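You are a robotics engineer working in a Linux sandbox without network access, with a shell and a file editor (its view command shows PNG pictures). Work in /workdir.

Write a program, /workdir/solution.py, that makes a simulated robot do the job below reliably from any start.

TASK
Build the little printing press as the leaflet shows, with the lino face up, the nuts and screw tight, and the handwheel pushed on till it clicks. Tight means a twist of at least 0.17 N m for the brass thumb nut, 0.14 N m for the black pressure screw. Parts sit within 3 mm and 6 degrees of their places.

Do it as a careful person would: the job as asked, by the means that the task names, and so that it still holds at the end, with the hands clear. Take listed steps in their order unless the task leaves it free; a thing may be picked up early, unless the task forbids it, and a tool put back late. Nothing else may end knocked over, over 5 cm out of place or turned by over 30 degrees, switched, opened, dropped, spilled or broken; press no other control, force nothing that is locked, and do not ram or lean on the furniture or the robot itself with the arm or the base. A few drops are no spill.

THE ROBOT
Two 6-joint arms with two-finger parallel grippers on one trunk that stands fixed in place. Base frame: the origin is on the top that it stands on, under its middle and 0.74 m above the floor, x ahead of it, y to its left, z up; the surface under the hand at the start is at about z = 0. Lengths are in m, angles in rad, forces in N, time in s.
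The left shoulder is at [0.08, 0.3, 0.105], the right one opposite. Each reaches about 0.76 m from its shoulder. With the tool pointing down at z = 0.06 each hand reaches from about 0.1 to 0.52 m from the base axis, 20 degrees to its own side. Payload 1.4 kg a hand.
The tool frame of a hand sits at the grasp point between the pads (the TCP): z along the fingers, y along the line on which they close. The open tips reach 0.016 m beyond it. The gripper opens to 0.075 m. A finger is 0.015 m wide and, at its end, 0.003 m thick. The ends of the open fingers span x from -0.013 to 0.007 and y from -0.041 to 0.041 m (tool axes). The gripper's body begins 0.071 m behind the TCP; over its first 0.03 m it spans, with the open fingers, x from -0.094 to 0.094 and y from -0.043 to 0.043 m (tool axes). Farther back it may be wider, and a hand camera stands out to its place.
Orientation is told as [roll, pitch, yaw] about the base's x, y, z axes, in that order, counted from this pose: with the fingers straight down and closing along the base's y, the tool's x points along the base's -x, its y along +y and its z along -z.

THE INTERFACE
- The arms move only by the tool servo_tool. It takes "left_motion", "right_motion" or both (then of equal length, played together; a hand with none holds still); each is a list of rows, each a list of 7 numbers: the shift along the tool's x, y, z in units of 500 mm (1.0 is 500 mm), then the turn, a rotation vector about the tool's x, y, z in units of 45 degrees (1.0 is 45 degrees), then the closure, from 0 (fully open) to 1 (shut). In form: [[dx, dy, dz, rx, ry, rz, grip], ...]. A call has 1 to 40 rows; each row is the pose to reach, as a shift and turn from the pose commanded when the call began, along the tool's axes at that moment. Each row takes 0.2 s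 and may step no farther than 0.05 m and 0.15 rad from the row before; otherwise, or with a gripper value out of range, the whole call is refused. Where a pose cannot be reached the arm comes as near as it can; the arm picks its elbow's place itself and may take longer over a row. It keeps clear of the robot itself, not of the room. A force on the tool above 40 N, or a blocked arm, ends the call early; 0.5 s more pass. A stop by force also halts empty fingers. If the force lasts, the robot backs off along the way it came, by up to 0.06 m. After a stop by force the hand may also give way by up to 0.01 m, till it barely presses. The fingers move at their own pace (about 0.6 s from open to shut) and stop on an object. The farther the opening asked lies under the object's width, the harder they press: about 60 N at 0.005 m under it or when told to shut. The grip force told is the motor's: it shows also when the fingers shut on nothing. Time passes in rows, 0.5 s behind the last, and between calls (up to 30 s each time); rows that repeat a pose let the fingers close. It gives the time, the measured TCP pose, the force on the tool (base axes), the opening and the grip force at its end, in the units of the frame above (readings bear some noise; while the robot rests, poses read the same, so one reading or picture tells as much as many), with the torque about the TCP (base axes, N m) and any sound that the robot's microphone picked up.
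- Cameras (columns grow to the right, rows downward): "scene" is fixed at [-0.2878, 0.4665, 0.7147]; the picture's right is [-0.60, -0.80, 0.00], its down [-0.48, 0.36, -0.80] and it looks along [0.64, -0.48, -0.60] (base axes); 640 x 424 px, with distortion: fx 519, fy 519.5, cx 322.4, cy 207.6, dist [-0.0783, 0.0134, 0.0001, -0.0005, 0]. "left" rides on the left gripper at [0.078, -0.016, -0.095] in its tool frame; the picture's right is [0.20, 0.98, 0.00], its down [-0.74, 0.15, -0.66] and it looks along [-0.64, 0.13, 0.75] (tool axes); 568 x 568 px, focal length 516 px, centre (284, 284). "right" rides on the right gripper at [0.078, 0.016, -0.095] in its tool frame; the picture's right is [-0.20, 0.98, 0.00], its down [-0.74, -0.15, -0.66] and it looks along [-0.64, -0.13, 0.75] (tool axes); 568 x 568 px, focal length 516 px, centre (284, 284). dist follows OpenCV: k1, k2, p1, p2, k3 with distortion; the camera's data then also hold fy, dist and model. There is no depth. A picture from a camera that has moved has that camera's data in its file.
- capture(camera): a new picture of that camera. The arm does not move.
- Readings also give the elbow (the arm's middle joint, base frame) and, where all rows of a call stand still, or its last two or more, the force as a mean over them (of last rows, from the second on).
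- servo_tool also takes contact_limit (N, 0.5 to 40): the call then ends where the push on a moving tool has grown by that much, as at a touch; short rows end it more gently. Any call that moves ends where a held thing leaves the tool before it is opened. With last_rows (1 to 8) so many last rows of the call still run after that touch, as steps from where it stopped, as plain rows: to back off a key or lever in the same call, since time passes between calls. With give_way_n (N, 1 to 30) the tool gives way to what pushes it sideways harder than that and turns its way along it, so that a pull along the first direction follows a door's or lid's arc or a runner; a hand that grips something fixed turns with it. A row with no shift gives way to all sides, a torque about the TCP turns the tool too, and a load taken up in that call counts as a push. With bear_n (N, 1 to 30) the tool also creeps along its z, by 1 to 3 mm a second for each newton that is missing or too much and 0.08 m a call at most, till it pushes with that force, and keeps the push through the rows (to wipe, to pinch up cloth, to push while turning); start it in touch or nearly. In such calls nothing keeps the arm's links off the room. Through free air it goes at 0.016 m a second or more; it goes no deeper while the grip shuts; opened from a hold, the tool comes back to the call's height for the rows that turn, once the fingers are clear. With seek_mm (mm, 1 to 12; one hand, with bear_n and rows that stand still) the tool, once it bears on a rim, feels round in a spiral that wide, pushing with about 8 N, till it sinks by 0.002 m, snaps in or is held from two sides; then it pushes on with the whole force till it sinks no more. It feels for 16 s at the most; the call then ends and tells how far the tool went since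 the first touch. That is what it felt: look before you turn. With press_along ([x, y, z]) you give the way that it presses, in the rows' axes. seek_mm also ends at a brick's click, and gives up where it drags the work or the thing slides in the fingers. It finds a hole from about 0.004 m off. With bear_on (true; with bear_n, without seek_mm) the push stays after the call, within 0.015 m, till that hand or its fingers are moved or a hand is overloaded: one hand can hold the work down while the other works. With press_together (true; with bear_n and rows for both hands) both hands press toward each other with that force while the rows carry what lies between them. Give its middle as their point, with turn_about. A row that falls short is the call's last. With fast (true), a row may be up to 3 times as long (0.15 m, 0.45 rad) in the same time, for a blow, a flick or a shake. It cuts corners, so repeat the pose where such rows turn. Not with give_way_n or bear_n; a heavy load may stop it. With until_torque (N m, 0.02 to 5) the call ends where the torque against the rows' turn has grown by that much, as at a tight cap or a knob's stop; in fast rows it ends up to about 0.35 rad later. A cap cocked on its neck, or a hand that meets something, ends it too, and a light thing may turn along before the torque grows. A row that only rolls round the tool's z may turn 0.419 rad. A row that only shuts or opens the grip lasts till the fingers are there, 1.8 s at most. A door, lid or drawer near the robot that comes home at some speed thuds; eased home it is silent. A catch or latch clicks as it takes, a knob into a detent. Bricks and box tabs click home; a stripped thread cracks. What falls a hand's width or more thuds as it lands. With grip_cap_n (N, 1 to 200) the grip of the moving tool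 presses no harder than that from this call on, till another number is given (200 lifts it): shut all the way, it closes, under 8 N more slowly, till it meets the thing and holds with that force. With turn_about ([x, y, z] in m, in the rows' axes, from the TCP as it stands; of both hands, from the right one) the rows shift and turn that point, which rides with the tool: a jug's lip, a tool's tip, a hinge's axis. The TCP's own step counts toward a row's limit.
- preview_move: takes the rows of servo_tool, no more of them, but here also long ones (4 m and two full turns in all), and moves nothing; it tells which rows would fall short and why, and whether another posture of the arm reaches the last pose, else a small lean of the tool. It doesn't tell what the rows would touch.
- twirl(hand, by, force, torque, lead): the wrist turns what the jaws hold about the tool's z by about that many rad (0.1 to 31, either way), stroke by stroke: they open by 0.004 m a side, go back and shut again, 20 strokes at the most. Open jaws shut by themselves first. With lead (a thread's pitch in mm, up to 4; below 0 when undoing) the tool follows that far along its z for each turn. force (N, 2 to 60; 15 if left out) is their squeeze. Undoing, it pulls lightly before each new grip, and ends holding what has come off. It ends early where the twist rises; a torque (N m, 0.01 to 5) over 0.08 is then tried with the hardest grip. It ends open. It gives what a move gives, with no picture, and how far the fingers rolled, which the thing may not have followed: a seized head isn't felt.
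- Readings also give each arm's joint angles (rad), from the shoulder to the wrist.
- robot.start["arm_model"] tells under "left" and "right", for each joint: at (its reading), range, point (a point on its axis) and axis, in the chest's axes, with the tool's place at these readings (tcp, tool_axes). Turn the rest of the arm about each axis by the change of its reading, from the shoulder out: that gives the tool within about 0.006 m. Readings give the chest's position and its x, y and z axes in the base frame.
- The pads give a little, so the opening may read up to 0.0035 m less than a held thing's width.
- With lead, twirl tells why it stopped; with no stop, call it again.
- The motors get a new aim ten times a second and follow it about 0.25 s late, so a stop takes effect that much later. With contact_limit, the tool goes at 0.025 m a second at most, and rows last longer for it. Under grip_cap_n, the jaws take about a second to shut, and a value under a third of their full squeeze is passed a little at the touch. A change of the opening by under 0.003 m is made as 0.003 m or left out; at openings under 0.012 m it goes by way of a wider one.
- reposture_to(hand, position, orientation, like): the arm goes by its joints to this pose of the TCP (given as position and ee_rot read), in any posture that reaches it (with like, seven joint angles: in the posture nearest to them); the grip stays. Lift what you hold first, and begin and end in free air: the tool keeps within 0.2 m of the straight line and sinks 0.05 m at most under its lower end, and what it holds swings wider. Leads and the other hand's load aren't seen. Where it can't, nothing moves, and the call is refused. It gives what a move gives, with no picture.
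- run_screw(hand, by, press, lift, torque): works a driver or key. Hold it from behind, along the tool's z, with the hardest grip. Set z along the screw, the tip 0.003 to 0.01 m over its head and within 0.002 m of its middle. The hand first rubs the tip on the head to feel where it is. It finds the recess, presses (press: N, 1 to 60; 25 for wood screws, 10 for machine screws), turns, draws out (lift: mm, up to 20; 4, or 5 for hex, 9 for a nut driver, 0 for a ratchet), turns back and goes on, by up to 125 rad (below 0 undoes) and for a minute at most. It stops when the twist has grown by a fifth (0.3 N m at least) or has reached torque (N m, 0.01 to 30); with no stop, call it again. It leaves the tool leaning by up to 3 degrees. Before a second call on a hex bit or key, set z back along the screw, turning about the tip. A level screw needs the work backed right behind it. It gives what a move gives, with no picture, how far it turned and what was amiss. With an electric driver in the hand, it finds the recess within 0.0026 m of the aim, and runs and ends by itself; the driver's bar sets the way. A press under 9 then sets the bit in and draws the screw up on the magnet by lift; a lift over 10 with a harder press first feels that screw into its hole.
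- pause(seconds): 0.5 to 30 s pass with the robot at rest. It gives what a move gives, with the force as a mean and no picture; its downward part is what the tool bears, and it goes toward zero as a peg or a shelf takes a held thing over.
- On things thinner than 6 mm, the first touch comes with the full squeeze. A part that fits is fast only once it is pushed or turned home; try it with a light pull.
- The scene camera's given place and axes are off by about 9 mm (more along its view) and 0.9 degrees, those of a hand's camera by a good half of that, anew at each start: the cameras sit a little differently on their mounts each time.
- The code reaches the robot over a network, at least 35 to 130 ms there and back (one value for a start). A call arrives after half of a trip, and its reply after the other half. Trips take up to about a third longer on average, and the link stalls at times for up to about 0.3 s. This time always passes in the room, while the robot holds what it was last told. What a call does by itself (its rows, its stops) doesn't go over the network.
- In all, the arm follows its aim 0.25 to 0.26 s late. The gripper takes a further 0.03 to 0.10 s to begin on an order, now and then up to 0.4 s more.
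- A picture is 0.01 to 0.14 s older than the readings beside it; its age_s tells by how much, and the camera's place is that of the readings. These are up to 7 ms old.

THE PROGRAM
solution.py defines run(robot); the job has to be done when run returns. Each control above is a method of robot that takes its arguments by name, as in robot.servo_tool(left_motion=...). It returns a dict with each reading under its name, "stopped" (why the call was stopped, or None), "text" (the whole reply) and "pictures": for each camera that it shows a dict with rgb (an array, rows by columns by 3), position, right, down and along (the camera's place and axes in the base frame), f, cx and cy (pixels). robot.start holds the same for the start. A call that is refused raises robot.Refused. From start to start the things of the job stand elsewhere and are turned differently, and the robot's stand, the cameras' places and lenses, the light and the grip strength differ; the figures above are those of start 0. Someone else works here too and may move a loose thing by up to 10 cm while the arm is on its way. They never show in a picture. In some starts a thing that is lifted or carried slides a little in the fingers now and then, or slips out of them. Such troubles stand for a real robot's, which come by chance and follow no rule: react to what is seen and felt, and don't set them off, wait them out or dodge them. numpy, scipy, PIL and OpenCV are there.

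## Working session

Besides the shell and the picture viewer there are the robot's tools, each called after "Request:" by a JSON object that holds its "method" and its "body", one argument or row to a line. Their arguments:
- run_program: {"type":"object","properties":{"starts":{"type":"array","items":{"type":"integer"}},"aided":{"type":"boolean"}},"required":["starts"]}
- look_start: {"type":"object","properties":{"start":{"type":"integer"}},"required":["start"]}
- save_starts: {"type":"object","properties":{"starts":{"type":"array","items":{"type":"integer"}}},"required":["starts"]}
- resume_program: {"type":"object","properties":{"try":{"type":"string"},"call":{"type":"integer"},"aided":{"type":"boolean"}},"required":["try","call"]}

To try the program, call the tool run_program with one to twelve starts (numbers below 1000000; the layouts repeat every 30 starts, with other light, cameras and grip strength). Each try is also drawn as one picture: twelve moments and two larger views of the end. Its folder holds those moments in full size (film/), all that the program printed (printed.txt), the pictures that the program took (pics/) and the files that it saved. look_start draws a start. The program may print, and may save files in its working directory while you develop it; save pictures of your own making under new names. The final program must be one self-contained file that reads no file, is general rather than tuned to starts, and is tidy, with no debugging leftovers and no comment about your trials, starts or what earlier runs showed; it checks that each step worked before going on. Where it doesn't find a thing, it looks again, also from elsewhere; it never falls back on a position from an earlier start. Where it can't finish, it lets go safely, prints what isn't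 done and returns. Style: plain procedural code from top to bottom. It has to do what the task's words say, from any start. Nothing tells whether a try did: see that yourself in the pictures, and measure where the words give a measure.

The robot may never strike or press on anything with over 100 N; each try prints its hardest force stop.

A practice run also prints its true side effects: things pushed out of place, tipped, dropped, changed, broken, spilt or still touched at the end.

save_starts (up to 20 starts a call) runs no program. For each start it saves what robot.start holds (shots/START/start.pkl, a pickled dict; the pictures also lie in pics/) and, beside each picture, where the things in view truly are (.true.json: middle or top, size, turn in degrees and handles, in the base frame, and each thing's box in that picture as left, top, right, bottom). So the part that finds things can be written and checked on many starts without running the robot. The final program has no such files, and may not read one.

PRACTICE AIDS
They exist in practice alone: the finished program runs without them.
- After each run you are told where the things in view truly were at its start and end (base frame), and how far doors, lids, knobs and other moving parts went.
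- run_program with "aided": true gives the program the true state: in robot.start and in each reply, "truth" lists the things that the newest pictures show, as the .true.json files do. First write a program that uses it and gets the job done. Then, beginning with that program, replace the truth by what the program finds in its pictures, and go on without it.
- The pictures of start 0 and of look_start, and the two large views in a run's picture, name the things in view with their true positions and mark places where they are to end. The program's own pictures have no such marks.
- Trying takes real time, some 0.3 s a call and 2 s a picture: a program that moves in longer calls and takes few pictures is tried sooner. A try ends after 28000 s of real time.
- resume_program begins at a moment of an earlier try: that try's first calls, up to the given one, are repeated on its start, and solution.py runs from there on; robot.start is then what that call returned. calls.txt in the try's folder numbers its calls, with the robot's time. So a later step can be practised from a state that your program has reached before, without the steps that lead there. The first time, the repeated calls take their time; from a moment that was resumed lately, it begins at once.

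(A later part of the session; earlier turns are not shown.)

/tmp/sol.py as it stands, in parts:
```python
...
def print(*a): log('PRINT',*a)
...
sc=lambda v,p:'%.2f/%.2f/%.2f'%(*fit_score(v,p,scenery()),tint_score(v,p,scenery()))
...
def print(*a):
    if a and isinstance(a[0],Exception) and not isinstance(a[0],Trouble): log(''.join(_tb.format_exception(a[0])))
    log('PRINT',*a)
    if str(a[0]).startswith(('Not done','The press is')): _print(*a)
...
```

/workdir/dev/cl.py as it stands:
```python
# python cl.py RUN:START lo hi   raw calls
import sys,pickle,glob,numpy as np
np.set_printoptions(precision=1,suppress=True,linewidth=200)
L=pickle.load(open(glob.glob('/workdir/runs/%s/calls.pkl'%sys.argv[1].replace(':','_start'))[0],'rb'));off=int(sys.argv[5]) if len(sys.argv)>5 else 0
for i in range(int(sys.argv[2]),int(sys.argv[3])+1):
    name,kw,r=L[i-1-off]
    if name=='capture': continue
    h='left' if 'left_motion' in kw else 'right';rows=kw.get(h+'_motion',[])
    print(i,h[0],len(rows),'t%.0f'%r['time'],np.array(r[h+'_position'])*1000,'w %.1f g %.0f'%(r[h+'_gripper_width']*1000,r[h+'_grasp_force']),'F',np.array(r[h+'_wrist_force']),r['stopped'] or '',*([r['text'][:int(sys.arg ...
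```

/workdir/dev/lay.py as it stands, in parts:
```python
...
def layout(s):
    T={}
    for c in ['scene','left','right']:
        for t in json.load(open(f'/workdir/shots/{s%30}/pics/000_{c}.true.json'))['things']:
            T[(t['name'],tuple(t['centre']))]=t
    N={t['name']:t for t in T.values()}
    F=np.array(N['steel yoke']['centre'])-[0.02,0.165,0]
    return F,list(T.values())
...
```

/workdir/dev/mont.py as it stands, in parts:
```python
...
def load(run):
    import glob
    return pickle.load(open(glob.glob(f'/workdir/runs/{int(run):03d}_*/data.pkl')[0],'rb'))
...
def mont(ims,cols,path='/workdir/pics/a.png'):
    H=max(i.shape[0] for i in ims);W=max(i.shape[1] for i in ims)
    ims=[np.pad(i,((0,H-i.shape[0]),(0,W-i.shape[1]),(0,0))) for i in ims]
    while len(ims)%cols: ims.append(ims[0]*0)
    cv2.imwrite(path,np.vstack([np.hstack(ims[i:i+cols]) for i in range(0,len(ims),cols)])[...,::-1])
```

```bash
cd /workdir/dev; export OMP_NUM_THREADS=1 OPENBLAS_NUM_THREADS=1; cat spy.py | head -150; W=170 ./lg 031:60 840 1000 | head -90
```

```text
import pickle as _pk,time as _tm,traceback as _tb,os as _os,glob as _gl
np.set_printoptions(precision=1,suppress=True,linewidth=200)
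class Spy:
    def __init__(s,robot): s.r=robot;s.start=robot.start;s.Refused=robot.Refused;s.log=[];s.truth=None;s.n=0;s.t=0;s.stop_at=9999
    def __getattr__(s,name):
        def call(**kw):
            assert _tm.time()-_T0<LIMIT and s.n<s.stop_at,'time is up'
            r=getattr(s.r,name)(**kw);s.n+=1;s.truth=r.get('truth',s.truth);s.t=r.get('time',s.t)
            if r.get('stopped'): log('STOPPED',r['stopped'])
            if name!='capture' and any(w in r.get('text','') for w in ('heard',)): log('SOUND',[l for l in r['text'].split('\n') if any(w in l for w in ('sound','click','thud','crack','heard'))])
            s.log.append((name,kw,{k:v for k,v in r.items() if k!='pictures'}));return r
        return call
LIMIT=5000;_T0=_tm.time();_L=open('log.txt','w');_last=[None]
def log(*a): _print('%d'%getattr(getattr(world,'robot',None),'n',0),*a,file=_L,flush=True)
_print=print
def print(*a): log('PRINT',*a)
def ft(arm): return 'F',np.array(world.reading[arm.name+'_wrist_force']),'T',np.array(world.reading[arm.name+'_wrist_torque'])*100,'w %.1f g %.0f'%(arm.opening*1000,world.reading[arm.name+'_grasp_force'])
def mm(T): return np.r_[twist(T)[:3]*1000,np.degrees(twist(T)[3:])]
def rel(p): return mm(invert(world.frame.pose)@p)
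def state():
    return dict(n=world.robot.n,frame=world.frame.pose,unseen=world.unseen,margin=world.margin,failures=world.failures,
      arms=[{k:v for k,v in vars(a).items() if k not in('held','sample')}|dict(held=next((i for i,p in enumerate(world.parts) if p is a.held),None),sample=Record(f=a.sample.f,size=a.sample.size,centre=a.sample.centre)) for a in world.arms],
      parts=[{k:v for k,v in vars(p).items() if k not in('kind','shape')}|dict(kind=p.kind.name) for p in world.parts])
def checkpoint(name): _pk.dump(state(),open('ck_%s.pkl'%name,'wb'));log('checkpoint',name,'sim %.0f real %.0f'%(world.robot.t,_tm.time()-_T0))
def restore(robot,d):
    global _T0;_T0=_tm.time()
    if isinstance(d,str): d=_pk.load(open(_gl.glob(d)[0],'rb'))
    world.robot,world.kinds,world.chance=robot,make_kinds(),np.random.default_rng(0);robot.n=d['n']
    world.frame=make_thing(frame_shape(),d['frame'],None);world.fixtures=[world.frame,make_thing(board_shape(),d['frame']),make_thing(surroundings_shape(),d['frame'])]
    world.unseen,world.margin,world.failures,world.looker=d['unseen'],d['margin'],d['failures'],None;world.mistakes=[]
    world.parts=[Record(**p|dict(kind=world.kinds[p['kind']],shape=world.kinds[p['kind']].shape)) for p in d['parts']]
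    world.arms=[Record(**a|dict(held=None if a['held'] is None else world.parts[a['held']])) for a in d['arms']]
    for p in world.parts:
        if p.state=='fitted': p.step=min((s for s in STEPS if s.name==p.kind.name),key=lambda s:length((world.frame.pose@s.seat-p.pose)[:3,3]))
    map_ground()
_o=dict(globals())
def snap(arm):
    v=_o['snap'](arm);v.n=world.robot.n;_os.makedirs('v',exist_ok=True);cv2.imwrite('v/%04d.png'%v.n,v.rgb.astype(np.uint8)[...,::-1])
    if hasattr(world,'unseen'): _pk.dump(state()|dict(arm=arm.name,white=v.white,truth=world.robot.truth),open('v/%04d.pkl'%v.n,'wb'))
    return v
def draw(view,things,tag=''):
    im=(255*(view.rgb/255.)**0.6).astype(np.uint8);U=[edge_pixels(view,invert(view.pose)@t.pose,seen_edges(view,t,scenery()))[1] for t in things]
    u=project(view,apply(invert(view.pose)@things[0].pose,things[0].shape.cloud));c=(u.min(0)+u.max(0))/2;r=min(284,(u.max(0)-u.min(0)).max()*0.7+40);c=(c.clip(r,568-r)-r).astype(int);r=int(2*r)
    im=cv2.resize(im[c[1]:c[1]+r,c[0]:c[0]+r],(400,400),interpolation=cv2.INTER_CUBIC if r<400 else cv2.INTER_AREA)
    for k,uv in enumerate(U):
        for u in uv: cv2.circle(im,tuple((((u-c+0.5)*400/r-0.5)*16).astype(int)),12,[(255,0,255),(0,255,255),(255,255,0)][k%3],-1,cv2.LINE_AA,4)
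    im=np.ascontiguousarray(im[::-1,::-1]);cv2.putText(im,'%d%s %s'%(view.n,view.arm.name[0],tag),(3,16),0,0.55,(255,255,0),2);_os.makedirs('o',exist_ok=True);cv2.imwrite('o/%04d.jpg'%view.n,im[...,::-1])
def hook(name,after):
    if name not in _o: return
    def f(*a,**k):
        r=_o[name](*a,**k);after(r,*a,**k);return r
    globals()[name]=f
sc=lambda v,p:'%.2f/%.2f/%.2f'%(*fit_score(v,p,scenery()),tint_score(v,p,scenery()))
hook('refit',lambda r,v,p,s:(log('refit',r,sc(v,p),rel(p.pose)),draw(v,[p],'refit')))
hook('examine',lambda r,v,p:(log('examine',p.kind.name,'%.2f'%p.credit,sc(v,p),rel(p.pose)),draw(v,[p],'examine')))
hook('fit_held',lambda r,v,*a:(_last[0] is not None and abs(_last[0].n-v.n)<2 or log('held %.2f'%r,mm(v.arm.held.grasp)),draw(v,[v.arm.held],'held')))
hook('register',lambda r,v:(_last.__setitem__(0,v),r or (log('register failed %.2f'%v.score,sc(v,world.frame)),draw(v,[world.frame],'register'))))
def _m(r,own,side,base):
    arm=own.arm;views=[v for v in (own,side) if v];p=arm.held;log('measure',r[1]>0.6,*[sc(v,p)[:9]+':'+sc(v,world.frame)[:4] for v in views],rel(p.pose),'grasp',mm(p.grasp)[:3])
    for v in views: draw(v,[p,world.frame]+[base]*(base is not world.frame),'measure')
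hook('measure',_m)
hook('plan',lambda r,p,s,t:log('plan',p.kind.name,r[0].name,'cost %.1f'%r[1].cost,'w',r[1].width,mm(r[1].pose),len(r[2])))
hook('advance',lambda r,arm,*a:log('advance short %.1f'%(r*1000),'F',np.array(world.reading[arm.name+'_wrist_force'])))
hook('glide',lambda r,arm,tool,free=True,lead=0:log('  glide' if free else '  press',r*1000,*([] if free else ['F',np.array(world.reading[arm.name+'_wrist_force'])])))
hook('poking_pose',lambda r,p,*a:log('poke',r[0].name,a[-1]*1000,rel(r[1])[:3],r[1][:3,2]))
hook('set_fingers',lambda r,arm,o,*k:o==0 and not k and log('fingers %.0f -> %.1f'%(o*1000,arm.opening*1000)))
hook('turning_pose',lambda r,*a:log('turning',r[0].name,'lean %.0f span %.0f'%(np.degrees(np.arccos(-r[1][2,2])),np.degrees(r[2]))))
hook('check_place',lambda r,p,s,pl:(log('seat',p.kind.name,r,sc(_last[0],p),rel(p.pose),rel(base_pose(s))[:3] if s.base else ''),draw(_last[0],[p,world.frame],'seat')))
def saved(f):
    def run(robot):
        spy=Spy(robot);t0=_tm.time();c0=_tm.process_time()
        try: f(spy)
        except Exception: _print(_tb.format_exc()[-500:]);log(_tb.format_exc())
        _print('real %.0f s cpu %.0f s calls %d'%(_tm.time()-t0,_tm.process_time()-c0,spy.n))
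        if type(robot).__name__!='Fake': _pk.dump(spy.log,open('calls.pkl','wb'))
    return run
840 glide [-1.2 -1 1.6]
842 STOPPED stopped in row 6 (right hand): the torque grew by the amount asked; the commanded pose is now the measured one
842 stroke 1 True 0.23 h -0.2 [0 -0.4 -0.2] F [-0.8 0 0.6] T [2 -11 -3] w 20.5 g 60
846 refit True 0.90/1.00/0.90 [16.9 -41.9 132 -0.6 1.1 -0]
847 glide [0.2 0.7 0.2]
849 STOPPED stopped in row 3 (right hand): the torque grew by the amount asked; the commanded pose is now the measured one
849 stroke 2 True 0.08 h 0.1 [0.2 0.3 -0.2] F [-2.3 0.1 -0.9] T [3 11 -13] w 20.2 g 60
854 seat nut True 0.80/1.00/0.90 [18.3 -40.5 132.7 -0 -0.1 -0] 
854 checkpoint s11 sim 2281 real 4078
857 examine screw 1.23 0.82/0.93/0.82 [128.9 187.7 13.2 53.7 -76.7 56.2]
857 PRINT there is no way to take the screw
860 examine screw 0.00 0.45/0.77/0.78 [150.8 188.2 -7.5 60.4 -69.4 59.5]
860 examine screw 0.00 0.29/1.00/0.60 [104.8 186.9 39.5 60.4 -81.8 59.2]
862 examine screw 0.00 0.47/0.78/0.33 [59.5 -189.5 23.6 66.5 -75.8 63.4]
862 examine screw 0.00 0.39/1.00/0.47 [55.4 -271 20.3 -70.7 -71.7 -68.7]
864 examine screw 0.00 0.46/0.94/0.39 [180.2 55 15.4 72.1 -62.7 80.9]
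864 examine screw 0.00 0.43/0.84/0.57 [356.8 156.5 31.1 1.3 -92.7 -0.1]
864 examine screw 0.00 0.35/0.62/0.74 [41.5 81.4 26 59.1 -79.8 50.5]
867 examine screw 1.23 0.86/0.94/0.85 [128.4 186.8 13.8 41.9 -86.7 68.3]
867 plan screw right cost inf w 30 [12.4 -6.4 51.4 -31.3 -116.8 -18.1] 60
871 refit True 0.95/1.00/0.98 [141.1 190.1 21.7 43.6 -87.4 68.9]
872 PRINT the right arm is too short
875 examine screw 1.26 0.87/0.93/0.91 [128.3 186.6 12.7 55.7 -72.8 49.5]
875 plan screw right cost inf w 30 [16.4 0.6 51.6 0 -120 -0] 60
879 refit True 0.94/1.00/0.97 [133.8 190.1 18.2 58.4 -73.1 50.7]
880 glide [-3 -0.4 -4]
881 refit True 0.96/1.00/0.98 [133.9 188.7 16.7 57.6 -72.5 50.8]
882 press [1 0 3.6] F [-9.1 -4.5 -1.5]
883 fingers 0 -> 25.8
885 PRINT the fingers did not close well on the screw
888 examine screw 1.26 0.89/0.94/0.82 [128.7 188.4 13.5 51.3 -78.8 59.1]
888 plan screw right cost inf w 30 [14.6 -3.1 51.5 -15.7 -119.2 -9.1] 60
892 refit True 0.94/1.00/1.00 [143.4 191.8 22.6 52.7 -79.8 59.1]
893 glide [-34.8 -16.6 -32.1]
894 refit True 0.96/0.69/0.97 [138 191.6 17.4 53.2 -78 60.9]
896 press [-28.4 -17.2 -6.7] F [2 0.1 9.8]
897 fingers 0 -> 0.0
899 PRINT the fingers did not close well on the screw
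902 examine screw 1.22 0.86/0.94/0.80 [127.6 186.8 14 53.1 -76.6 55.1]
905 examine screw 1.32 0.96/1.00/0.79 [128.8 188.7 16.3 56.4 -77.9 53.4]
905 plan screw right cost inf w 30 [18.6 0.1 49.7 -0 -112.5 0] 60
910 refit True 0.93/1.00/0.97 [137.3 189.5 18.6 55.6 -76.2 54.5]
911 glide [-10 -8.9 -29.2]
912 refit True 0.85/0.91/0.94 [138.8 189.6 19.5 55.4 -75.5 54.9]
913 press [0.1 -2.5 5] F [-8 -5 -2.3]
914 PRINT the fingers do not get round the screw
917 examine screw 1.30 0.92/0.95/0.88 [125.5 187.7 13.8 57.6 -73.6 56]
917 plan screw right cost inf w 30 [16.7 0.3 51.5 -0 -120 -0] 60
921 refit True 0.95/1.00/0.96 [131.9 190.1 16.8 58.2 -74.3 55.7]
922 glide [-1.7 -1.1 1.3]
923 refit True 0.94/1.00/0.99 [129.6 188.9 16.3 58.2 -74.3 55.7]
924 press [-0.1 0.7 4.2] F [6 3 2.4]
925 PRINT the fingers do not get round the screw
928 examine screw 1.26 0.86/0.96/0.93 [126.8 188.6 14 55.5 -75.7 58]
928 plan screw right cost inf w 30 [18.1 -0.1 51.6 -0 -120 -0] 60
932 refit True 0.94/1.00/0.96 [128.5 189.1 15.4 56.3 -76.3 57.9]
933 glide [-1 -0.3 -3.7]
934 refit True 0.94/1.00/1.00 [127.5 189.7 15.7 56.3 -76.2 58]
935 press [-0.5 0.2 4.8] F [-4.9 -3 -1.1]
936 PRINT the fingers do not get round the screw
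940 examine screw 1.28 0.93/0.99/0.74 [128 188.6 14.9 57.5 -77.2 56.3]
940 PRINT there is no way to take the screw
944 examine screw 0.00 0.38/0.66/0.74 [124.3 62 32.5 60.1 -74.9 64.7]
944 examine screw 0.00 0.45/0.85/0.78 [175.7 200.8 -19.3 61.8 -68.3 59.6]
944 examine screw 0.92 0.81/0.55/0.85 [126.7 58.5 28.1 49.4 -73.5 61.6]
947 examine screw 1.08 0.76/0.95/0.85 [126.3 187.6 12.7 59.5 -71.5 53.7]
950 examine screw 1.26 0.96/1.00/0.73 [127.8 188.4 14.8 56 -79.1 58.2]
950 PRINT there is no way to take the screw
954 examine screw 1.19 0.89/1.00/0.92 [126.6 189.3 16.4 59.3 -74.5 54.8]
954 examine screw 0.00 0.40/1.00/0.44 [197.9 233.2 24.1 111.9 -36.6 104.8]
954 examine screw 0.00 0.48/1.00/0.51 [260.4 182.6 22.1 -28.4 -86.1 -30.6]
957 examine screw 1.16 0.93/0.97/0.71 [128.1 189.3 14.2 56.9 -77.5 57.4]
960 examine screw 1.12 0.84/0.95/0.88 [126 190.6 12.2 48.7 -80.1 70.9]
960 plan screw left cost inf w 8 [15.8 -4 8.6 -63.5 8.4 153.3] 60
964 PRINT the left arm finds no free way
966 examine screw 1.17 0.88/0.96/0.88 [126 188.7 16 46.2 -84 69.5]
969 examine screw 1.21 0.95/1.00/0.78 [127.7 189.5 15.6 50.4 -84.8 64.7]
969 plan screw right cost inf w 30 [18.2 -4.4 51.2 -15.7 -119.2 -9.1] 60
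974 refit True 0.93/1.00/0.98 [128.5 190.8 15.8 49.7 -82.5 66.2]
975 glide [0.4 -2.9 -2.6]
976 refit True 0.92/1.00/0.97 [129.9 189.7 17 49.8 -83 65.9]
977 press [0.5 -0.2 3.4] F [-2.5 -0.8 0.2]
978 fingers 0 -> 0.0
980 PRINT the fingers did not close well on the screw
983 examine screw 1.27 0.86/0.97/0.78 [115.1 213.4 14.9 88.4 -56.9 96.1]
983 plan screw right cost 4.0 w 30 [12.3 3.3 41.3 110.8 14.6 -126.4] 0
987 refit True 0.92/0.78/0.64 [119.2 217.1 12.1 90.6 -57 95.9]
988 glide [1.1 -0.7 -0.3]
989 refit True 0.92/1.00/0.77 [119.6 216.3 11.9 90.7 -56.2 96.7]
990 press [-1.3 0.3 1.5] F [-1.2 -1.5 0.7]
```

```bash
cd /workdir/dev; export OMP_NUM_THREADS=1 OPENBLAS_NUM_THREADS=1; ls ../runs/031*/ | head -30; cat ov2.py | head -30; cat ds.py | head -60
```

```text
../runs/031_start60/:
calls.pkl
calls.txt
ck_cal.pkl
ck_s0.pkl
ck_s1.pkl
ck_s10.pkl
ck_s11.pkl
ck_s12.pkl
ck_s13.pkl
ck_s2.pkl
ck_s3.pkl
ck_s4.pkl
ck_s5.pkl
ck_s6.pkl
ck_s7.pkl
ck_s8.pkl
ck_s9.pkl
ck_survey.pkl
film
film.png
log.txt
o
pics
printed.txt
solution.py
v

../runs/031_start61/:
calls.pkl
# python ov2.py cols size RUN:START:n,n ...  montage of overlays from several runs
import sys,glob,cv2; from mont import mont
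ims=[];s=int(sys.argv[2])
for a in sys.argv[3:]:
    r,st,ns=a.split(':');d=glob.glob('/workdir/runs/%s_start%s'%(r,st))[0]
    ims+=[cv2.resize(cv2.imread(f),(s,s),interpolation=cv2.INTER_AREA)[...,::-1] for f in sorted(glob.glob(d+'/o/*.jpg')) if any(int(r.split('-')[0])<=int(f[-8:-4])<=int(r.split('-')[-1]) for r in ns.split(','))]
mont(ims,min(len(ims),int(sys.argv[1])));print(len(ims))
# dataset helpers
from st import *
import re
TN={'bearing':'bronze fork bearing','block':'black pressure block','steel roller':'steel roller','rubber roller':'black rubber roller','bed':'press bed','lino':'lino block','yoke':'steel yoke','bridge':'green bridge plate','nut':'brass thumb nut','screw':'black pressure screw','handwheel':'red handwheel','frame':'press frame'}
def lines(runs,pat):
    for d in sorted(sum([glob.glob('/workdir/runs/%s'%(r.replace(':','_start') if ':' in r else r+'_start*')) for r in runs],[])):
        k=-1
        for l in open(d+'/log.txt',errors='ignore'):
            m=re.match(r'\d+ checkpoint s(\d+)',l)
            if m: k=int(m[1])
            if re.match(r'\d+ '+pat,l): yield d.split('/')[-1].replace('_start',':'),int(l.split()[0]),k+1,l
def logged_pose(l):
    v=np.array(list(map(float,re.search(r'\[([^]]*)\]',l)[1].split())));return world.frame.pose@untwist(np.r_[v[:3]*MM,np.radians(v[3:])])
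def true_of(v,name,near=None):
    ts=[t for t in v.truth or [] if t['name']==TN[name]]
    return min(ts,key=lambda t:0 if near is None else length(np.array(t['centre'])-near)) if ts else None
def pair(run,n):
    fs=[int(f[-8:-4]) for f in sorted(glob.glob(rundir(run)+'/v/*.pkl'))];m=fs[fs.index(n)-1];s0=state_at(run,m);own=state_at(run,n);w=other(own.arm)
    side=add_screens(make_view(dict(rgb=s0.rgb,f=s0.f,cx=s0.centre[0]+.5,cy=s0.centre[1]+.5),camera_at(w,w.joints)),w,w.joints);side.arm,side.joints,side.white,side.n,side.truth=w,w.joints,s0.white,m,s0.truth
    for p in world.parts:
        if p.state=='fitted': p.step=min((s for s in STEPS if s.name==p.kind.name),key=lambda s:length((world.frame.pose@s.seat-p.pose)[:3,3]))
    return own,side
def overlay(view,things,tag='',s=320):
    im=(255*(view.rgb/255.)**0.6).astype(np.uint8);U=[edge_pixels(view,invert(view.pose)@t.pose,seen_edges(view,t,scenery()))[1] for t in things]
    u=project(view,apply(invert(view.pose)@things[0].pose,things[0].shape.cloud));c=(u.min(0)+u.max(0))/2;r=min(284,(u.max(0)-u.min(0)).max()*0.7+40);c=(c.clip(r,568-r)-r).astype(int);r=int(2*r)
    im=cv2.resize(im[c[1]:c[1]+r,c[0]:c[0]+r],(s,s),interpolation=cv2.INTER_CUBIC if r<s else cv2.INTER_AREA)
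    for k,uv in enumerate(U):
        for u in uv: cv2.circle(im,tuple((((u-c+0.5)*s/r-0.5)*16).astype(int)),12,[(255,0,255),(0,255,255),(255,255,0)][k%3],-1,cv2.LINE_AA,4)
    im=np.ascontiguousarray(im[::-1,::-1]);cv2.putText(im,'%d%s %s'%(view.n,view.arm.name[0],tag),(3,16),0,0.55,(255,255,0),2);return im
```

```bash
cd /workdir/dev; export OMP_NUM_THREADS=1 OPENBLAS_NUM_THREADS=1; cat > rv.py <<'E'
# python rv.py cols size RUN:START:n,n ...  montage of raw views
import sys,glob,cv2; from mont import mont
ims=[];s=int(sys.argv[2])
for a in sys.argv[3:]:
    r,st,ns=a.split(':');d=glob.glob('/workdir/runs/%s_start%s'%(r,st))[0]
    for f in sorted(glob.glob(d+'/v/*.png')):
        if any(int(r.split('-')[0])<=int(f[-8:-4])<=int(r.split('-')[-1]) for r in ns.split(',')):
            im=cv2.resize(cv2.imread(f),(s,s),interpolation=cv2.INTER_AREA)[::-1,::-1,::-1].copy();cv2.putText(im,f[-8:-4],(3,16),0,0.55,(255,255,0),2);ims.append(im)
mont(ims,min(len(ims),int(sys.argv[1])));print(len(ims))
E
python rv.py 3 450 031:60:857,875,881,894,923,976; python cl.py 031:60 868 900 | cut -c1-220
```

```text
6
868 l 19 t2358 [242.2 411.  200.5] w 74.6 g 0 F [ 2.8 -0.7  1.1] 
869 r 3 t2360 [ 242.3 -412.5  198.7] w 41.1 g 0 F [ 1.8 -0.8  1. ] 
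870 r 20 t2364 [498.9  12.9  96.3] w 41.1 g 0 F [-7.3 -3.9 -2.5] 
872 r 1 t2366 [490.5   7.7  78.2] w 41.1 g 0 F [-2.7 -2.7 -0.2] 
873 r 21 t2370 [ 242.4 -412.9  204.1] w 41.1 g 0 F [-0.6  2.   1. ] 
874 l 17 t2375 [483.5  46.2  94. ] w 74.6 g 0 F [-4.   1.8  0.8] 
876 l 17 t2388 [241.  407.4 195.5] w 74.6 g 0 F [ 3.2 -1.5  0.5] 
877 r 3 t2389 [ 241.4 -413.2  203.6] w 41.1 g 0 F [ 2.  -0.4  0. ] 
878 r 22 t2394 [491.2  15.3  93.6] w 41.1 g 0 F [-4.1 -3.5 -0.8] 
880 r 18 t2399 [497.1  19.8  66.9] w 41.1 g 0 F [ 1.7  1.3 -0.5] 
882 r 22 t2404 [498.9  20.4  51.7] w 41.1 g 1 F [-9.1 -4.5 -1.5] 
883 r 3 t2406 [498.4  21.3  53.3] w 25.8 g 60 F [0.4 0.9 1.6] 
884 r 3 t2407 [498.3  21.3  53.1] w 41.8 g 0 F [1.8 1.7 1. ] 
885 r 5 t2408 [501.6  18.  101.7] w 41.8 g 0 F [-10.8  -6.2  -3.1] 
886 r 21 t2414 [ 242.7 -410.8  204.4] w 41.8 g 0 F [-0.5 -0.8 -0.8] 
887 l 18 t2418 [478.3  43.3  93.9] w 74.6 g 0 F [-0.1 -0.4  0.5] 
889 l 18 t2432 [238.9 411.6 200.3] w 74.6 g 0 F [3.1 0.4 2. ] 
890 r 3 t2433 [ 241.6 -410.8  204.2] w 41.8 g 0 F [ 1.6 -0.5  0.9] 
891 r 21 t2438 [501.   19.9  94. ] w 41.8 g 0 F [-5.8 -2.9 -0.9] 
893 r 19 t2443 [477.7   2.9  36.5] w 41.4 g 0 F [-6.8 -3.4  6.9] 
895 r 24 t2448 [475.8   4.1  35.8] w 41.3 g 0 F [-0.9 -1.9  9.4] 
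896 r 3 t2450 [476.6   4.   36.1] w 41.3 g 0 F [2.  0.1 9.8] 
897 r 3 t2451 [495.7   5.3  31.7] w 0.0 g 32 F [-8.  -6.6  2.7] 
898 r 3 t2453 [479.    9.3  36.5] w 41.4 g 0 F [-2.8 -2.3  7.5] 
899 r 1 t2453 [479.6   9.2  37.6] w 41.8 g 0 F [1.6 0.7 4.3] 
900 r 22 t2459 [ 239.2 -416.1  186.5] w 41.9 g 0 F [ 3.5 -0.7  3.5] 
```

View /workdir/pics/a.png

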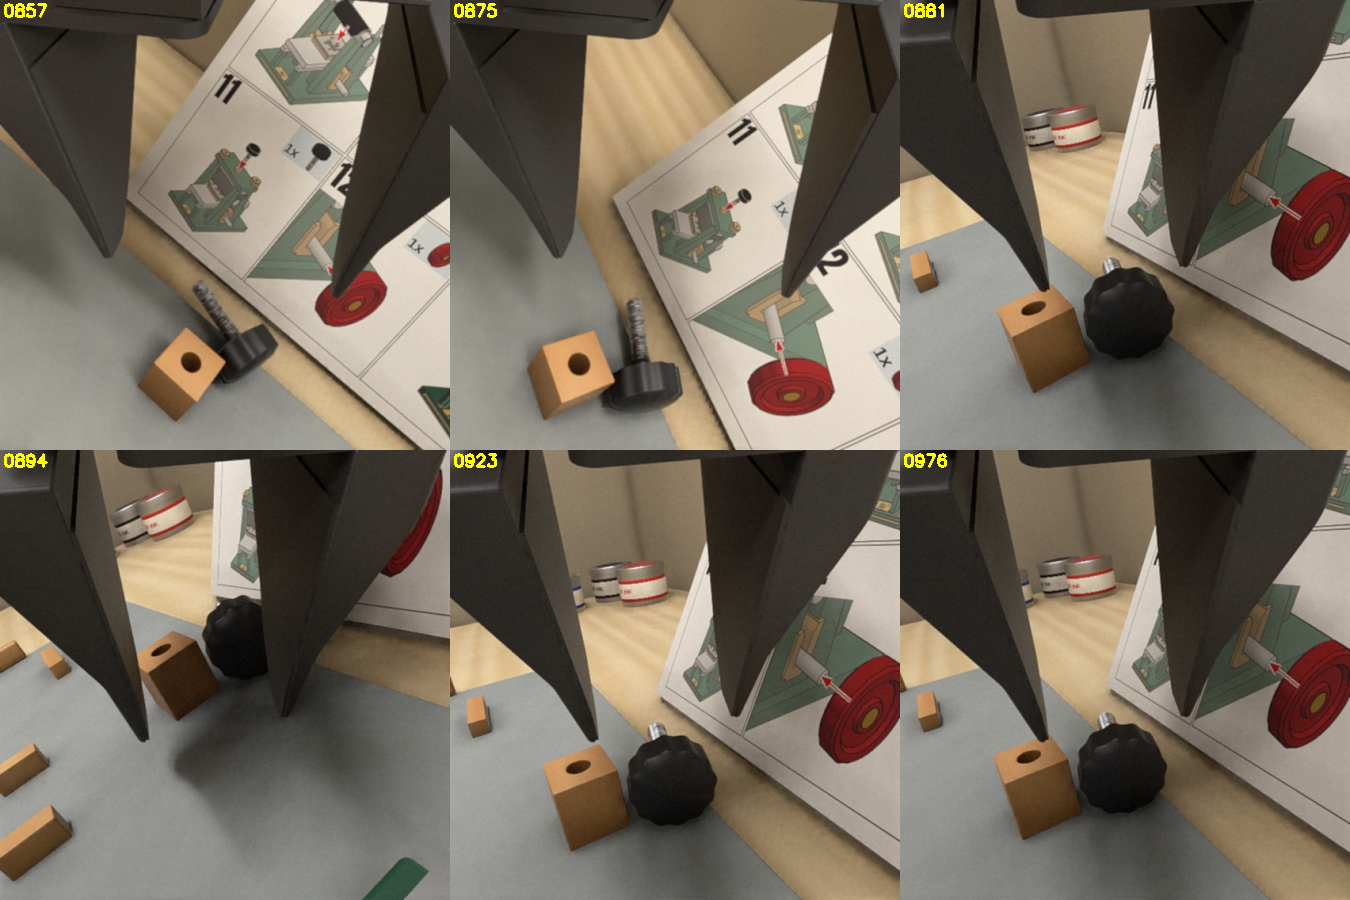

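```bash
cd /workdir/dev; export OMP_NUM_THREADS=1 OPENBLAS_NUM_THREADS=1; cat > hist.py <<'E'
# python hist.py RUN:START name : where a thing truly was over the run (changes only)
import sys,glob,pickle,numpy as np
r,st=sys.argv[1].split(':');d=glob.glob('/workdir/runs/%s_start%s'%(r,st))[0]
C=pickle.load(open(d+'/calls.pkl','rb'));last=[]
for n,(name,kw,res) in enumerate(C,1):
    for t in res.get('truth') or []:
        if sys.argv[2] in t['name']:
            c=np.array(t['centre'])*1000
            if not any(np.linalg.norm(c-l)<float(sys.argv[3]) for l in last[-2:]): print(n,t['name'],c.round(1),{k:v for k,v in t.items() if k in('size','turn','yaw','tilt')});last.append(c)
E
python hist.py 031:60 screw 3 | head -30; grep -n "screw" ../runs/031_start60/log.txt | head -12
```

```text
1 black pressure screw [502.  34.  21.] {'size': [0.03, 0.03, 0.048], 'yaw': 69.0, 'tilt': 90}
978 black pressure screw [515.  64.  15.] {'size': [0.03, 0.03, 0.048], 'yaw': 32.0, 'tilt': 90}
992 black pressure screw [512.  62.  57.] {'size': [0.03, 0.03, 0.048], 'yaw': 32.0, 'tilt': 90}
994 black pressure screw [ 381. -130.  183.] {'size': [0.03, 0.03, 0.048], 'yaw': 59.0, 'tilt': 1}
1001 black pressure screw [ 380. -127.  184.] {'size': [0.03, 0.03, 0.048], 'yaw': 59.0, 'tilt': 1}
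1004 black pressure screw [ 380. -126.  172.] {'size': [0.03, 0.03, 0.048], 'yaw': 59.0, 'tilt': 2}
1007 black pressure screw [ 380. -131.  167.] {'size': [0.03, 0.03, 0.048], 'yaw': 58.0, 'tilt': 1}
1010 black pressure screw [ 378. -129.  168.] {'size': [0.03, 0.03, 0.048], 'yaw': 59.0, 'tilt': 1}
1014 black pressure screw [ 379. -130.  160.] {'size': [0.03, 0.03, 0.048], 'yaw': 59.0, 'tilt': 1}
1015 black pressure screw [ 380. -130.  157.] {'size': [0.03, 0.03, 0.048], 'yaw': 54.0, 'tilt': 0}
1055 black pressure screw [ 380. -131.  154.] {'size': [0.03, 0.03, 0.048], 'yaw': 143.0, 'tilt': 0}
1104 black pressure screw [ 380. -131.  151.] {'size': [0.03, 0.03, 0.048], 'yaw': -22.0, 'tilt': 0}
27:96 screw 1.39 [120.8 160.3  17.4]
462:857 examine screw 1.23 0.82/0.93/0.82 [128.9 187.7  13.2  53.7 -76.7  56.2]
463:857 PRINT there is no way to take the screw
464:860 examine screw 0.00 0.45/0.77/0.78 [150.8 188.2  -7.5  60.4 -69.4  59.5]
465:860 examine screw 0.00 0.29/1.00/0.60 [104.8 186.9  39.5  60.4 -81.8  59.2]
466:862 examine screw 0.00 0.47/0.78/0.33 [  59.5 -189.5   23.6   66.5  -75.8   63.4]
467:862 examine screw 0.00 0.39/1.00/0.47 [  55.4 -271.    20.3  -70.7  -71.7  -68.7]
468:864 examine screw 0.00 0.46/0.94/0.39 [180.2  55.   15.4  72.1 -62.7  80.9]
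469:864 examine screw 0.00 0.43/0.84/0.57 [356.8 156.5  31.1   1.3 -92.7  -0.1]
470:864 examine screw 0.00 0.35/0.62/0.74 [ 41.5  81.4  26.   59.1 -79.8  50.5]
471:867 examine screw 1.23 0.86/0.94/0.85 [128.4 186.8  13.8  41.9 -86.7  68.3]
472:867 plan screw right cost inf w 30 [  12.4   -6.4   51.4  -31.3 -116.8  -18.1] 60
```

```bash
cd /workdir/dev; cat p9.py; cat p10.py; cat y9.py; cat lay.py | head -30; cat ../src/c_with_search.py | sed -n 1,60p
```

```text
from fake import *
G=build();globals().update(G);K=make_kinds();FR=make_kind('frame',frame_shape(),'green',[Z],[]);SUR=surroundings_shape()
for s in map(int,sys.argv[1].split(',')):
    st=pickle.load(open(f'/workdir/shots/{s}/start.pkl','rb'));world.arms=[make_arm(st,h) for h in('left','right')];take(st);F,P=true_things(s);t0=time.time();world.failures=[];G["doubt"]=lambda p:0
    world.frame=make_thing(FR.shape,F,FR);world.fixtures=[world.frame,make_thing(BOARD,F),make_thing(SUR,F)];world.parts=[make_thing(K[p.kind.name].shape,p.pose,K[p.kind.name]) for p in P];o=[]
    for step in STEPS:
        k=K[step.name];p=[p for p in world.parts if p.kind is k and p.state=='loose'][0];w=''
        for it in range(5):
            try: arm,g,downs=plan(p,step,2.5+it)
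            except Trouble: w+='NONE';break
            w+=arm.name[0].upper()
            if downs: p.pose=downs[0];continue
            one=Record(poses=g.pose[None],widths=[g.width],openings=[g.opening]);c,d=seat_costs(arm,p,one,step);t=c[:,0].argmin();T=step.entry@k.twins[t]@g.pose
            w+='%.0f/%.0f/%.0f'%(g.cost,np.degrees(np.arccos(-T[2,2])),d[t,0]*1000)+'!'*int(g.width<12)
            if len(sys.argv)>2: print(k.name,w,'tcp',T[:3,3]*1000,'z',T[:3,2].round(2),'x',T[:3,0].round(2),g.width)
            break
        p.state='fitted';p.step=step;p.pose=F@step.seat;o.append(w)
    print(s,(F[:2,3]*100).round(),*o,'%.0fs'%(time.time()-t0),flush=True)
from fake import *
G=build();globals().update(G);K=make_kinds();FR=make_kind('frame',frame_shape(),'green',[Z],[]);SUR=surroundings_shape()
for s in map(int,sys.argv[1].split(',')):
    o=[]
    for room in (10,):
        st=pickle.load(open(f'/workdir/shots/{s}/start.pkl','rb'));world.arms=[make_arm(st,h) for h in('left','right')];take(st);F,P=true_things(s);t0=time.time();world.failures=[];G["doubt"]=lambda p:0
        world.frame=make_thing(FR.shape,F,FR);world.fixtures=[world.frame,make_thing(BOARD,F),make_thing(SUR,F)];world.parts=[make_thing(K[p.kind.name].shape,p.pose,K[p.kind.name]) for p in P]
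        for step in STEPS:
            k=K[step.name];p=[p for p in world.parts if p.kind is k and p.state=='loose'][0];w=''
            if step.name=='handwheel':
              step.room=room
              for it in range(5):
                try: arm,g,downs=plan(p,step,2.5+it)
                except Trouble: w+='NONE';break
                w+=arm.name[0].upper()
                if downs: p.pose=downs[0];continue
                one=Record(poses=g.pose[None],widths=[g.width],openings=[g.opening]);c,d=seat_costs(arm,p,one,step);t=c[:,0].argmin();T=step.entry@k.twins[t]@g.pose
                gp=min(gap(hand_shape(arm.side,int(g.width+7)),F@T,q.shape,q.pose,0.04) for q in [world.frame]+[q for q in world.parts if q is not p])
                w+=' %.1f w%d gap %.0f z%s'%(g.cost,g.width,gp*1000,T[:3,2].round(1))+str(T[:3,0].round(1))
                break
              o.append(w)
            p.state='fitted';p.step=step;p.pose=F@step.seat
    print(s,(F[:2,3]*100).round(),*o,sep=' | ',flush=True)
from ds import *
ims=[]
for a in sys.argv[1:]:
    run,n=a.rsplit(':',1);own,side=pair(run,int(n));arm=own.arm;p=arm.held;step=[s for s in STEPS if s.name==p.kind.name][0]
    goal=nearest_twin(p.kind,base_pose(step)@step.entry,p.pose)@p.grasp;pts=hand_points(arm.side,int(p.width),int(p.width)).astype(float)
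    for t in obstacles(p):
        d=depth(t.shape,apply(invert(t.pose)@goal,pts));k=d.argmin()
        if d[k]<0.012: print(a,getattr(t.kind,'name','fix'),'%.1f'%(d[k]*1000),'tool',(pts[k]*1000).round(),'frame',(apply(invert(world.frame.pose)@goal,pts[k])*1000).round())
    for v in (side,own): ims.append(cv2.resize((255*(v.rgb/255.)**0.6).astype(np.uint8),(380,380))[::-1,::-1])
cv2.imwrite('/workdir/pics/a.png',np.hstack(ims)[...,::-1])
import json,numpy as np,cv2
def layout(s):
    T={}
    for c in ['scene','left','right']:
        for t in json.load(open(f'/workdir/shots/{s%30}/pics/000_{c}.true.json'))['things']:
            T[(t['name'],tuple(t['centre']))]=t
    N={t['name']:t for t in T.values()}
    F=np.array(N['steel yoke']['centre'])-[0.02,0.165,0]
    return F,list(T.values())
if __name__=='__main__':
    ims=[]
    for s in range(30):
        F,T=layout(s)
        im=np.full((230,470,3),255,np.uint8)
        px=lambda p:(int(235-p[1]*400),int(222-p[0]*400))
        def rect(c,sx,sy,yaw,col,th=1):
            a=np.radians(yaw);R=np.array([[np.cos(a),-np.sin(a)],[np.sin(a),np.cos(a)]])
            P=[px(np.array(c[:2])+R@[i*sx/2,j*sy/2]) for i,j in((1,1),(1,-1),(-1,-1),(-1,1))]
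            cv2.fillPoly(im,[np.array(P)],col) if th<0 else cv2.polylines(im,[np.array(P)],True,col,1)
        rect(F-[0.02,0,0],0.3,0.76,0,(200,200,200));rect(F,0.17,0.112,0,(0,100,0))
        for y in(0.3,-0.3): cv2.circle(im,px((0.06,y)),16,(0,0,0),1)
        cv2.circle(im,px((0.04,0)),16,(0,0,0),1)
        col={'bronze':(230,130,0),'black':(0,0,0),'lino':(150,0,150),'green':(0,150,0),'brass':(200,200,0),'red':(255,0,0),'steel':(130,130,130)}
        for t in T:
            n=t['name'];k=n.split()[0]
            if n=='press bed':k='steel'
            if k not in col: continue
            sx,sy,sz=t['size']
            if t['tilt']>60: sy=sz
            rect(t['centre'],sx,sy,t['yaw']+(90 if 'roller' in n and 0 else 0),(0,0,255) if 'screw' in n else col[k],-1)

# ---------------------------------------------------------------- searching pictures

TINTS = ["green", "bronze", "brass", "black", "red", "steel", "wood", "print"]
BORDER = 100


def ramp(values, none, full):
    return np.clip((values - none) / (full - none), 0, 1)


def tint_fits(view, colours):
    """For each tint, how well the colours fit it."""
    red, light, blue = np.moveaxis(np.log((colours + 3) / (view.white + 3)), -1, 0)
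    warm, yellow = red - light, light - blue
    plain = ramp(np.abs(warm - 0.03) + np.abs(yellow) + 0.06 * np.minimum(light, 0), 0.22, 0.1)
    return [ramp(warm, -0.08, -0.2), ramp(yellow, 0.3, 0.55) * ramp(yellow - warm, 0.05, 0.25),
            ramp(yellow, 0.3, 0.5) * ramp(yellow - 1.6 * warm, -0.05, 0.2), plain * ramp(light, -0.25, -0.6),
            ramp(warm - yellow, 0.15, 0.45), plain * ramp(light, -1.3, -0.7), ramp(warm, 0.12, 0.25) * ramp(yellow, 0.1, 0.25),
            ramp(warm, 0.015, 0.05) * ramp(yellow, 0.2, 0.11)]


def tint_score(view, thing, things):
    """How well the picture bears out a thing's colours."""
    shape = thing.shape
    index = facing_skin(shape, apply(invert(thing.pose), view.pose[:3, 3]))
    index = index[in_sight(view, thing, shape.skin[index, :3], screens_of(view, things))]
    if len(index) < 4:
        return 0
    pixels = project(view, apply(invert(view.pose) @ thing.pose, shape.skin[index, :3]))
    fits = tint_fits(view, look_up(cv2.blur(view.rgb, (3, 3)), pixels)[:, 0])
    return np.mean([fits[TINTS.index(tint)][k] for k, tint in enumerate(shape.tint[index])])


def edge_maps(view, size):
    """For eight directions, how clearly an edge runs by each pixel."""
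    small = cv2.resize(view.image, size, interpolation=cv2.INTER_AREA)
    right, down = cv2.Sobel(small, -1, 1, 0) / 8, cv2.Sobel(small, -1, 0, 1) / 8
    cosine, sine = (right ** 2 - down ** 2).sum(2), (2 * right * down).sum(2)
    power = np.hypot(cosine, sine) + 1e-6
    crest = np.maximum(np.sqrt(power) - 0.8 * cv2.blur(np.sqrt(power), (7, 7)), 0) ** 2
    fits = [np.maximum(0, (cosine * np.cos(turn) + sine * np.sin(turn)) / power) ** 2 for turn in np.arange(8) * PI / 4]
    return [cv2.GaussianBlur(cv2.dilate(fit * crest / (crest + 0.25), np.ones((3, 3))), (0, 0), 0.8) for fit in fits]


def feature_maps(view, shrink):
    """Edge and tint maps at a reduced size, with a neutral value on the fingers and round the picture."""
    if shrink not in view.maps:
        size = tuple(view.size // shrink)
        maps = np.array(edge_maps(view, size) + tint_fits(view, cv2.resize(view.rgb, size, interpolation=cv2.INTER_AREA)), np.float32)
        covered = np.zeros(size[::-1], np.uint8)
        for shape, pose, _ in view.screens[:1]:
            for solid in shape.solids:
                cv2.fillConvexPoly(covered, cv2.convexHull((project(view, apply(pose, solid)) / shrink).astype(np.int32)), 1)
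        maps[:, cv2.dilate(covered, np.ones((3, 3))) > 0] = 0.3
        view.maps[shrink] = np.pad(maps, ((0, 0), (BORDER, BORDER), (BORDER, BORDER)), constant_values=0.3)
    return view.maps[shrink]


def features(shape, eye):
```

```bash
cd /workdir/dev; export OMP_NUM_THREADS=1 OPENBLAS_NUM_THREADS=1; grep -h "plan handwheel" ../runs/031_start*/log.txt | cut -c1-120 | awk '{print}' | head -40; python - <<'E'
from lay import *
for s in range(30):
    F,T=layout(s)
    w=[t for t in T if 'wheel' in t['name']][0];sc=[t for t in T if 'screw' in t['name']][0]
    print(s,(F[:2]*1000).round(),'wheel',((np.array(w['centre'])-F*[1,1,0])*1000).round(),w['tilt'],w['yaw'],'screw',((np.array(sc['centre'])-F*[1,1,0])*1000).round(),sc['tilt'],sc['yaw'])
E
```

```text
1160 plan handwheel right cost 2.1 w 56 [  -0.    -9.4   12.8 -119.3 -119.3  -15.7] 0
990 plan handwheel right cost 2.2 w 56 [   0.    -9.4   12.8 -119.3 -119.3  -15.7] 0
996 plan handwheel right cost 2.5 w 56 [  -0.    -9.4   12.8 -119.3 -119.3  -15.7] 0
1085 plan handwheel right cost 1.9 w 56 [   0.   -10.6    8.3 -110.4 -110.4  -29.6] 0
1038 plan handwheel right cost 2.5 w 56 [   0.   -11.1   12.4 -114.9 -114.9  -22.9] 0
1085 plan handwheel right cost 2.1 w 56 [  -0.    -9.4   12.8 -119.3 -119.3  -15.7] 0
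1015 plan handwheel right cost inf w 14 [ 15.2  -7.   -1.2   0.  172.5   0. ] 48
1034 plan handwheel right cost 2.6 w 56 [  -0.   -16.9    8.5 -100.8  100.8   41.8] 0
1044 plan handwheel right cost 4.2 w 56 [  -4.2  -16.9    7.3 -100.2   80.2   13.2] 0
1053 plan handwheel right cost 5.4 w 56 [  -0.   -16.9    8.5 -100.8  100.8   41.8] 0
1064 plan handwheel right cost 6.9 w 56 [  -4.2  -16.9    7.3 -100.2   80.2   13.2] 0
1076 plan handwheel right cost 8.2 w 56 [  2.2 -16.9   8.2 -99.  110.4  57.1] 0
1085 plan handwheel right cost 8.9 w 56 [  -4.2  -16.9    7.3 -100.2   80.2   13.2] 0
1097 plan handwheel right cost 10.5 w 56 [  -0.   -16.9    8.5 -100.8  100.8   41.8] 0
1108 plan handwheel right cost 10.9 w 56 [  -4.2  -16.9    7.5 -100.2   80.2   13.2] 0
1118 plan handwheel right cost 13.1 w 56 [  -4.2  -16.9    7.3 -100.2   80.2   13.2] 0
984 plan handwheel right cost 2.6 w 56 [   0.   -11.1   12.4 -114.9 -114.9  -22.9] 0
953 plan handwheel right cost inf w 14 [-19.5  -7.   -1.2  -0.  172.5  -0. ] 60
972 plan handwheel right cost 2.5 w 56 [   0.   -16.9    8.5 -100.8  100.8   41.8] 0
1012 plan handwheel right cost inf w 14 [ 13.1  -7.   -5.1   0.  180.    0. ] 60
1021 plan handwheel right cost inf w 56 [  -0.    -8.     2.   127.3 -127.3    0. ] 60
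1040 plan handwheel right cost inf w 14 [  9.   -7.   -8.3   0.  180.    0. ] 60
1058 plan handwheel right cost inf w 14 [  9.   -7.   -8.3   0.  180.    0. ] 60
1076 plan handwheel right cost inf w 14 [   9.    -7.    -8.3    0.  -180.     0. ] 60
1094 plan handwheel right cost inf w 14 [  9.   -7.   -8.3   0.  180.    0. ] 60
1112 plan handwheel right cost inf w 14 [  9.   -7.   -8.3   0.  180.    0. ] 60
1130 plan handwheel right cost inf w 14 [  9.   -7.   -8.3   0.  180.    0. ] 60
1148 plan handwheel right cost inf w 14 [ 12.   -7.   -5.3  -0.  172.5   0. ] 60
1166 plan handwheel right cost inf w 14 [   9.    -7.    -8.3    0.  -180.     0. ] 60
1184 plan handwheel right cost inf w 14 [   9.    -7.    -8.3    0.  -180.     0. ] 60
1202 plan handwheel right cost inf w 14 [   9.    -7.    -8.3    0.  -180.    -0. ] 60
1220 plan handwheel right cost inf w 14 [   9.    -7.    -8.3    0.  -180.     0. ] 60
1238 plan handwheel right cost inf w 14 [   9.    -7.    -8.3    0.  -180.    -0. ] 60
0 [ 380. -130.] wheel [ -54. -312.   34.] 90 -180.0 screw [122. 164.  21.] 90 69.0
1 [330. -30.] wheel [ -54. -312.   34.] 90 -180.0 screw [115. 215.  21.] 90 -14.0
2 [380. -30.] wheel [ -54. -312.   34.] 90 -180.0 screw [ 86. 189.  21.] 90 -169.0
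3 [380. -80.] wheel [ -54. -312.   34.] 90 -180.0 screw [ 17. 366.  30.] 0 -152.0
4 [330. -30.] wheel [ -54. -312.   34.] 90 -180.0 screw [ 90. 165.  30.] 0 -90.0Traceback (most recent call last):
  File "<stdin>", line 4, in <module>
IndexError: list index out of range
```

```bash
cd /workdir/dev; export OMP_NUM_THREADS=1 OPENBLAS_NUM_THREADS=1; W=150 ./lg 031:68 1080 1230 "plan|PRINT|measure|tap|sunk|SOUND|STOPPED|advance|poke|held|fingers" | head -90; python hist.py 031:68 frame 1 | tail -8
```

```text
1085 plan handwheel right cost 2.1 w 56 [-0 -9.4 12.8 -119.3 -119.3 -15.7] 0
1092 fingers 0 -> 54.9
1094 held 0.86 [0.1 -9 13 -119.4 -119.2 -15.9]
1100 measure True 0.87/0.91:0.88 0.96/0.76:0.75 [1.4 -96.7 35.5 -0.8 14.5 -0.2] grasp [0 -9.1 12.7]
1103 measure True 0.85/0.90:0.97 0.98/0.73:0.71 [2.4 -83.3 34.2 0.1 15.5 -0.2] grasp [-0 -9.2 12.6]
1106 measure True 0.84/0.89:0.90 0.96/0.73:0.73 [-1.4 -79.9 35.9 0 15.4 0] grasp [-0 -9.2 12.6]
1108 tap 1.8 0 [0.1 -0 -0] [-0.2 -8.1 1]
1109 tap 4 0 [0.1 -0 -0] [-0.1 -7.6 2.7]
1110 tap 4 1 [0.1 -0 -0] [-0.2 -5.7 0.9]
1111 sunk [-0.5 0.6 -0.5]
1111 poke left 0 [-0.4 50.3 147.3] [0.3 -0.5 -0.8]
1112 fingers 0 -> 0.0
1140 measure True 0.81/0.71:0.78 0.91/0.66:0.72 [0.1 -65.5 36.6 3.6 13.1 1.1] grasp [-0 -9.4 12]
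1142 tap 1.8 0 [0.1 -0 -0.1] [-1.1 -1.1 1.7]
1143 sunk [-0.8 -0.2 0.4]
1143 poke left 0 [1 50.5 147.1] [0.2 -0.5 -0.8]
1144 fingers 0 -> 0.0
1171 measure True 0.75/0.89:0.81 0.88/0.76:0.80 [0 -66.6 38.4 2.5 15.6 0.7] grasp [0.1 -9.4 12.4]
1174 measure True 0.84/0.88:0.85 0.87/0.70:0.77 [-0 -67.1 38.3 3 15.2 1.1] grasp [-0.1 -9.5 12.3]
1177 measure True 0.84/0.88:0.84 0.84/0.70:0.77 [-0.5 -68.1 39.3 2.7 15.1 0.8] grasp [-0.1 -9.5 12.3]
1180 measure True 0.83/0.88:0.82 0.86/0.72:0.79 [-0.7 -69.3 40 2.6 15.2 0.5] grasp [-0.1 -9.4 12.6]
1183 measure True 0.86/0.91:0.96 0.94/0.67:0.79 [0.2 -76.7 49.8 2.1 14.6 -0.2] grasp [0.2 -9.3 13]
1186 measure True 0.86/0.91:0.87 0.91/0.69:0.75 [0.2 -79 41.5 0.7 15.2 -0.1] grasp [0 -9.4 12.6]
1189 measure True 0.87/0.90:0.89 0.94/0.72:0.77 [-0.1 -80.6 36.2 -0 15.3 -0.1] grasp [-0 -9.4 12.5]
1191 tap 1.8 0 [0 -0 -0.1] [-0.6 -5.5 1.1]
1192 sunk [-0.1 -0.3 0.1]
1192 poke left 0 [-0.3 49.8 147] [0.3 -0.5 -0.8]
1193 fingers 0 -> 0.0
1215 SOUND ['heard: snap']
1225 PRINT The press is built.
297 press frame [380. -78.  79.] {'size': [0.112, 0.17, 0.146], 'yaw': -90.0, 'tilt': 0}
314 press frame [380. -77.  79.] {'size': [0.112, 0.17, 0.146], 'yaw': -90.0, 'tilt': 0}
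696 press frame [381. -77.  79.] {'size': [0.112, 0.17, 0.146], 'yaw': -90.0, 'tilt': 0}
1135 press frame [381. -76.  79.] {'size': [0.112, 0.17, 0.146], 'yaw': -90.0, 'tilt': 0}
1141 press frame [381. -75.  79.] {'size': [0.112, 0.17, 0.146], 'yaw': -90.0, 'tilt': 0}
1149 press frame [381. -74.  79.] {'size': [0.112, 0.17, 0.146], 'yaw': -90.0, 'tilt': 0}
1169 press frame [381. -73.  79.] {'size': [0.112, 0.17, 0.146], 'yaw': -90.0, 'tilt': 0}
1220 press frame [381. -72.  79.] {'size': [0.112, 0.17, 0.146], 'yaw': -90.0, 'tilt': 0}
```

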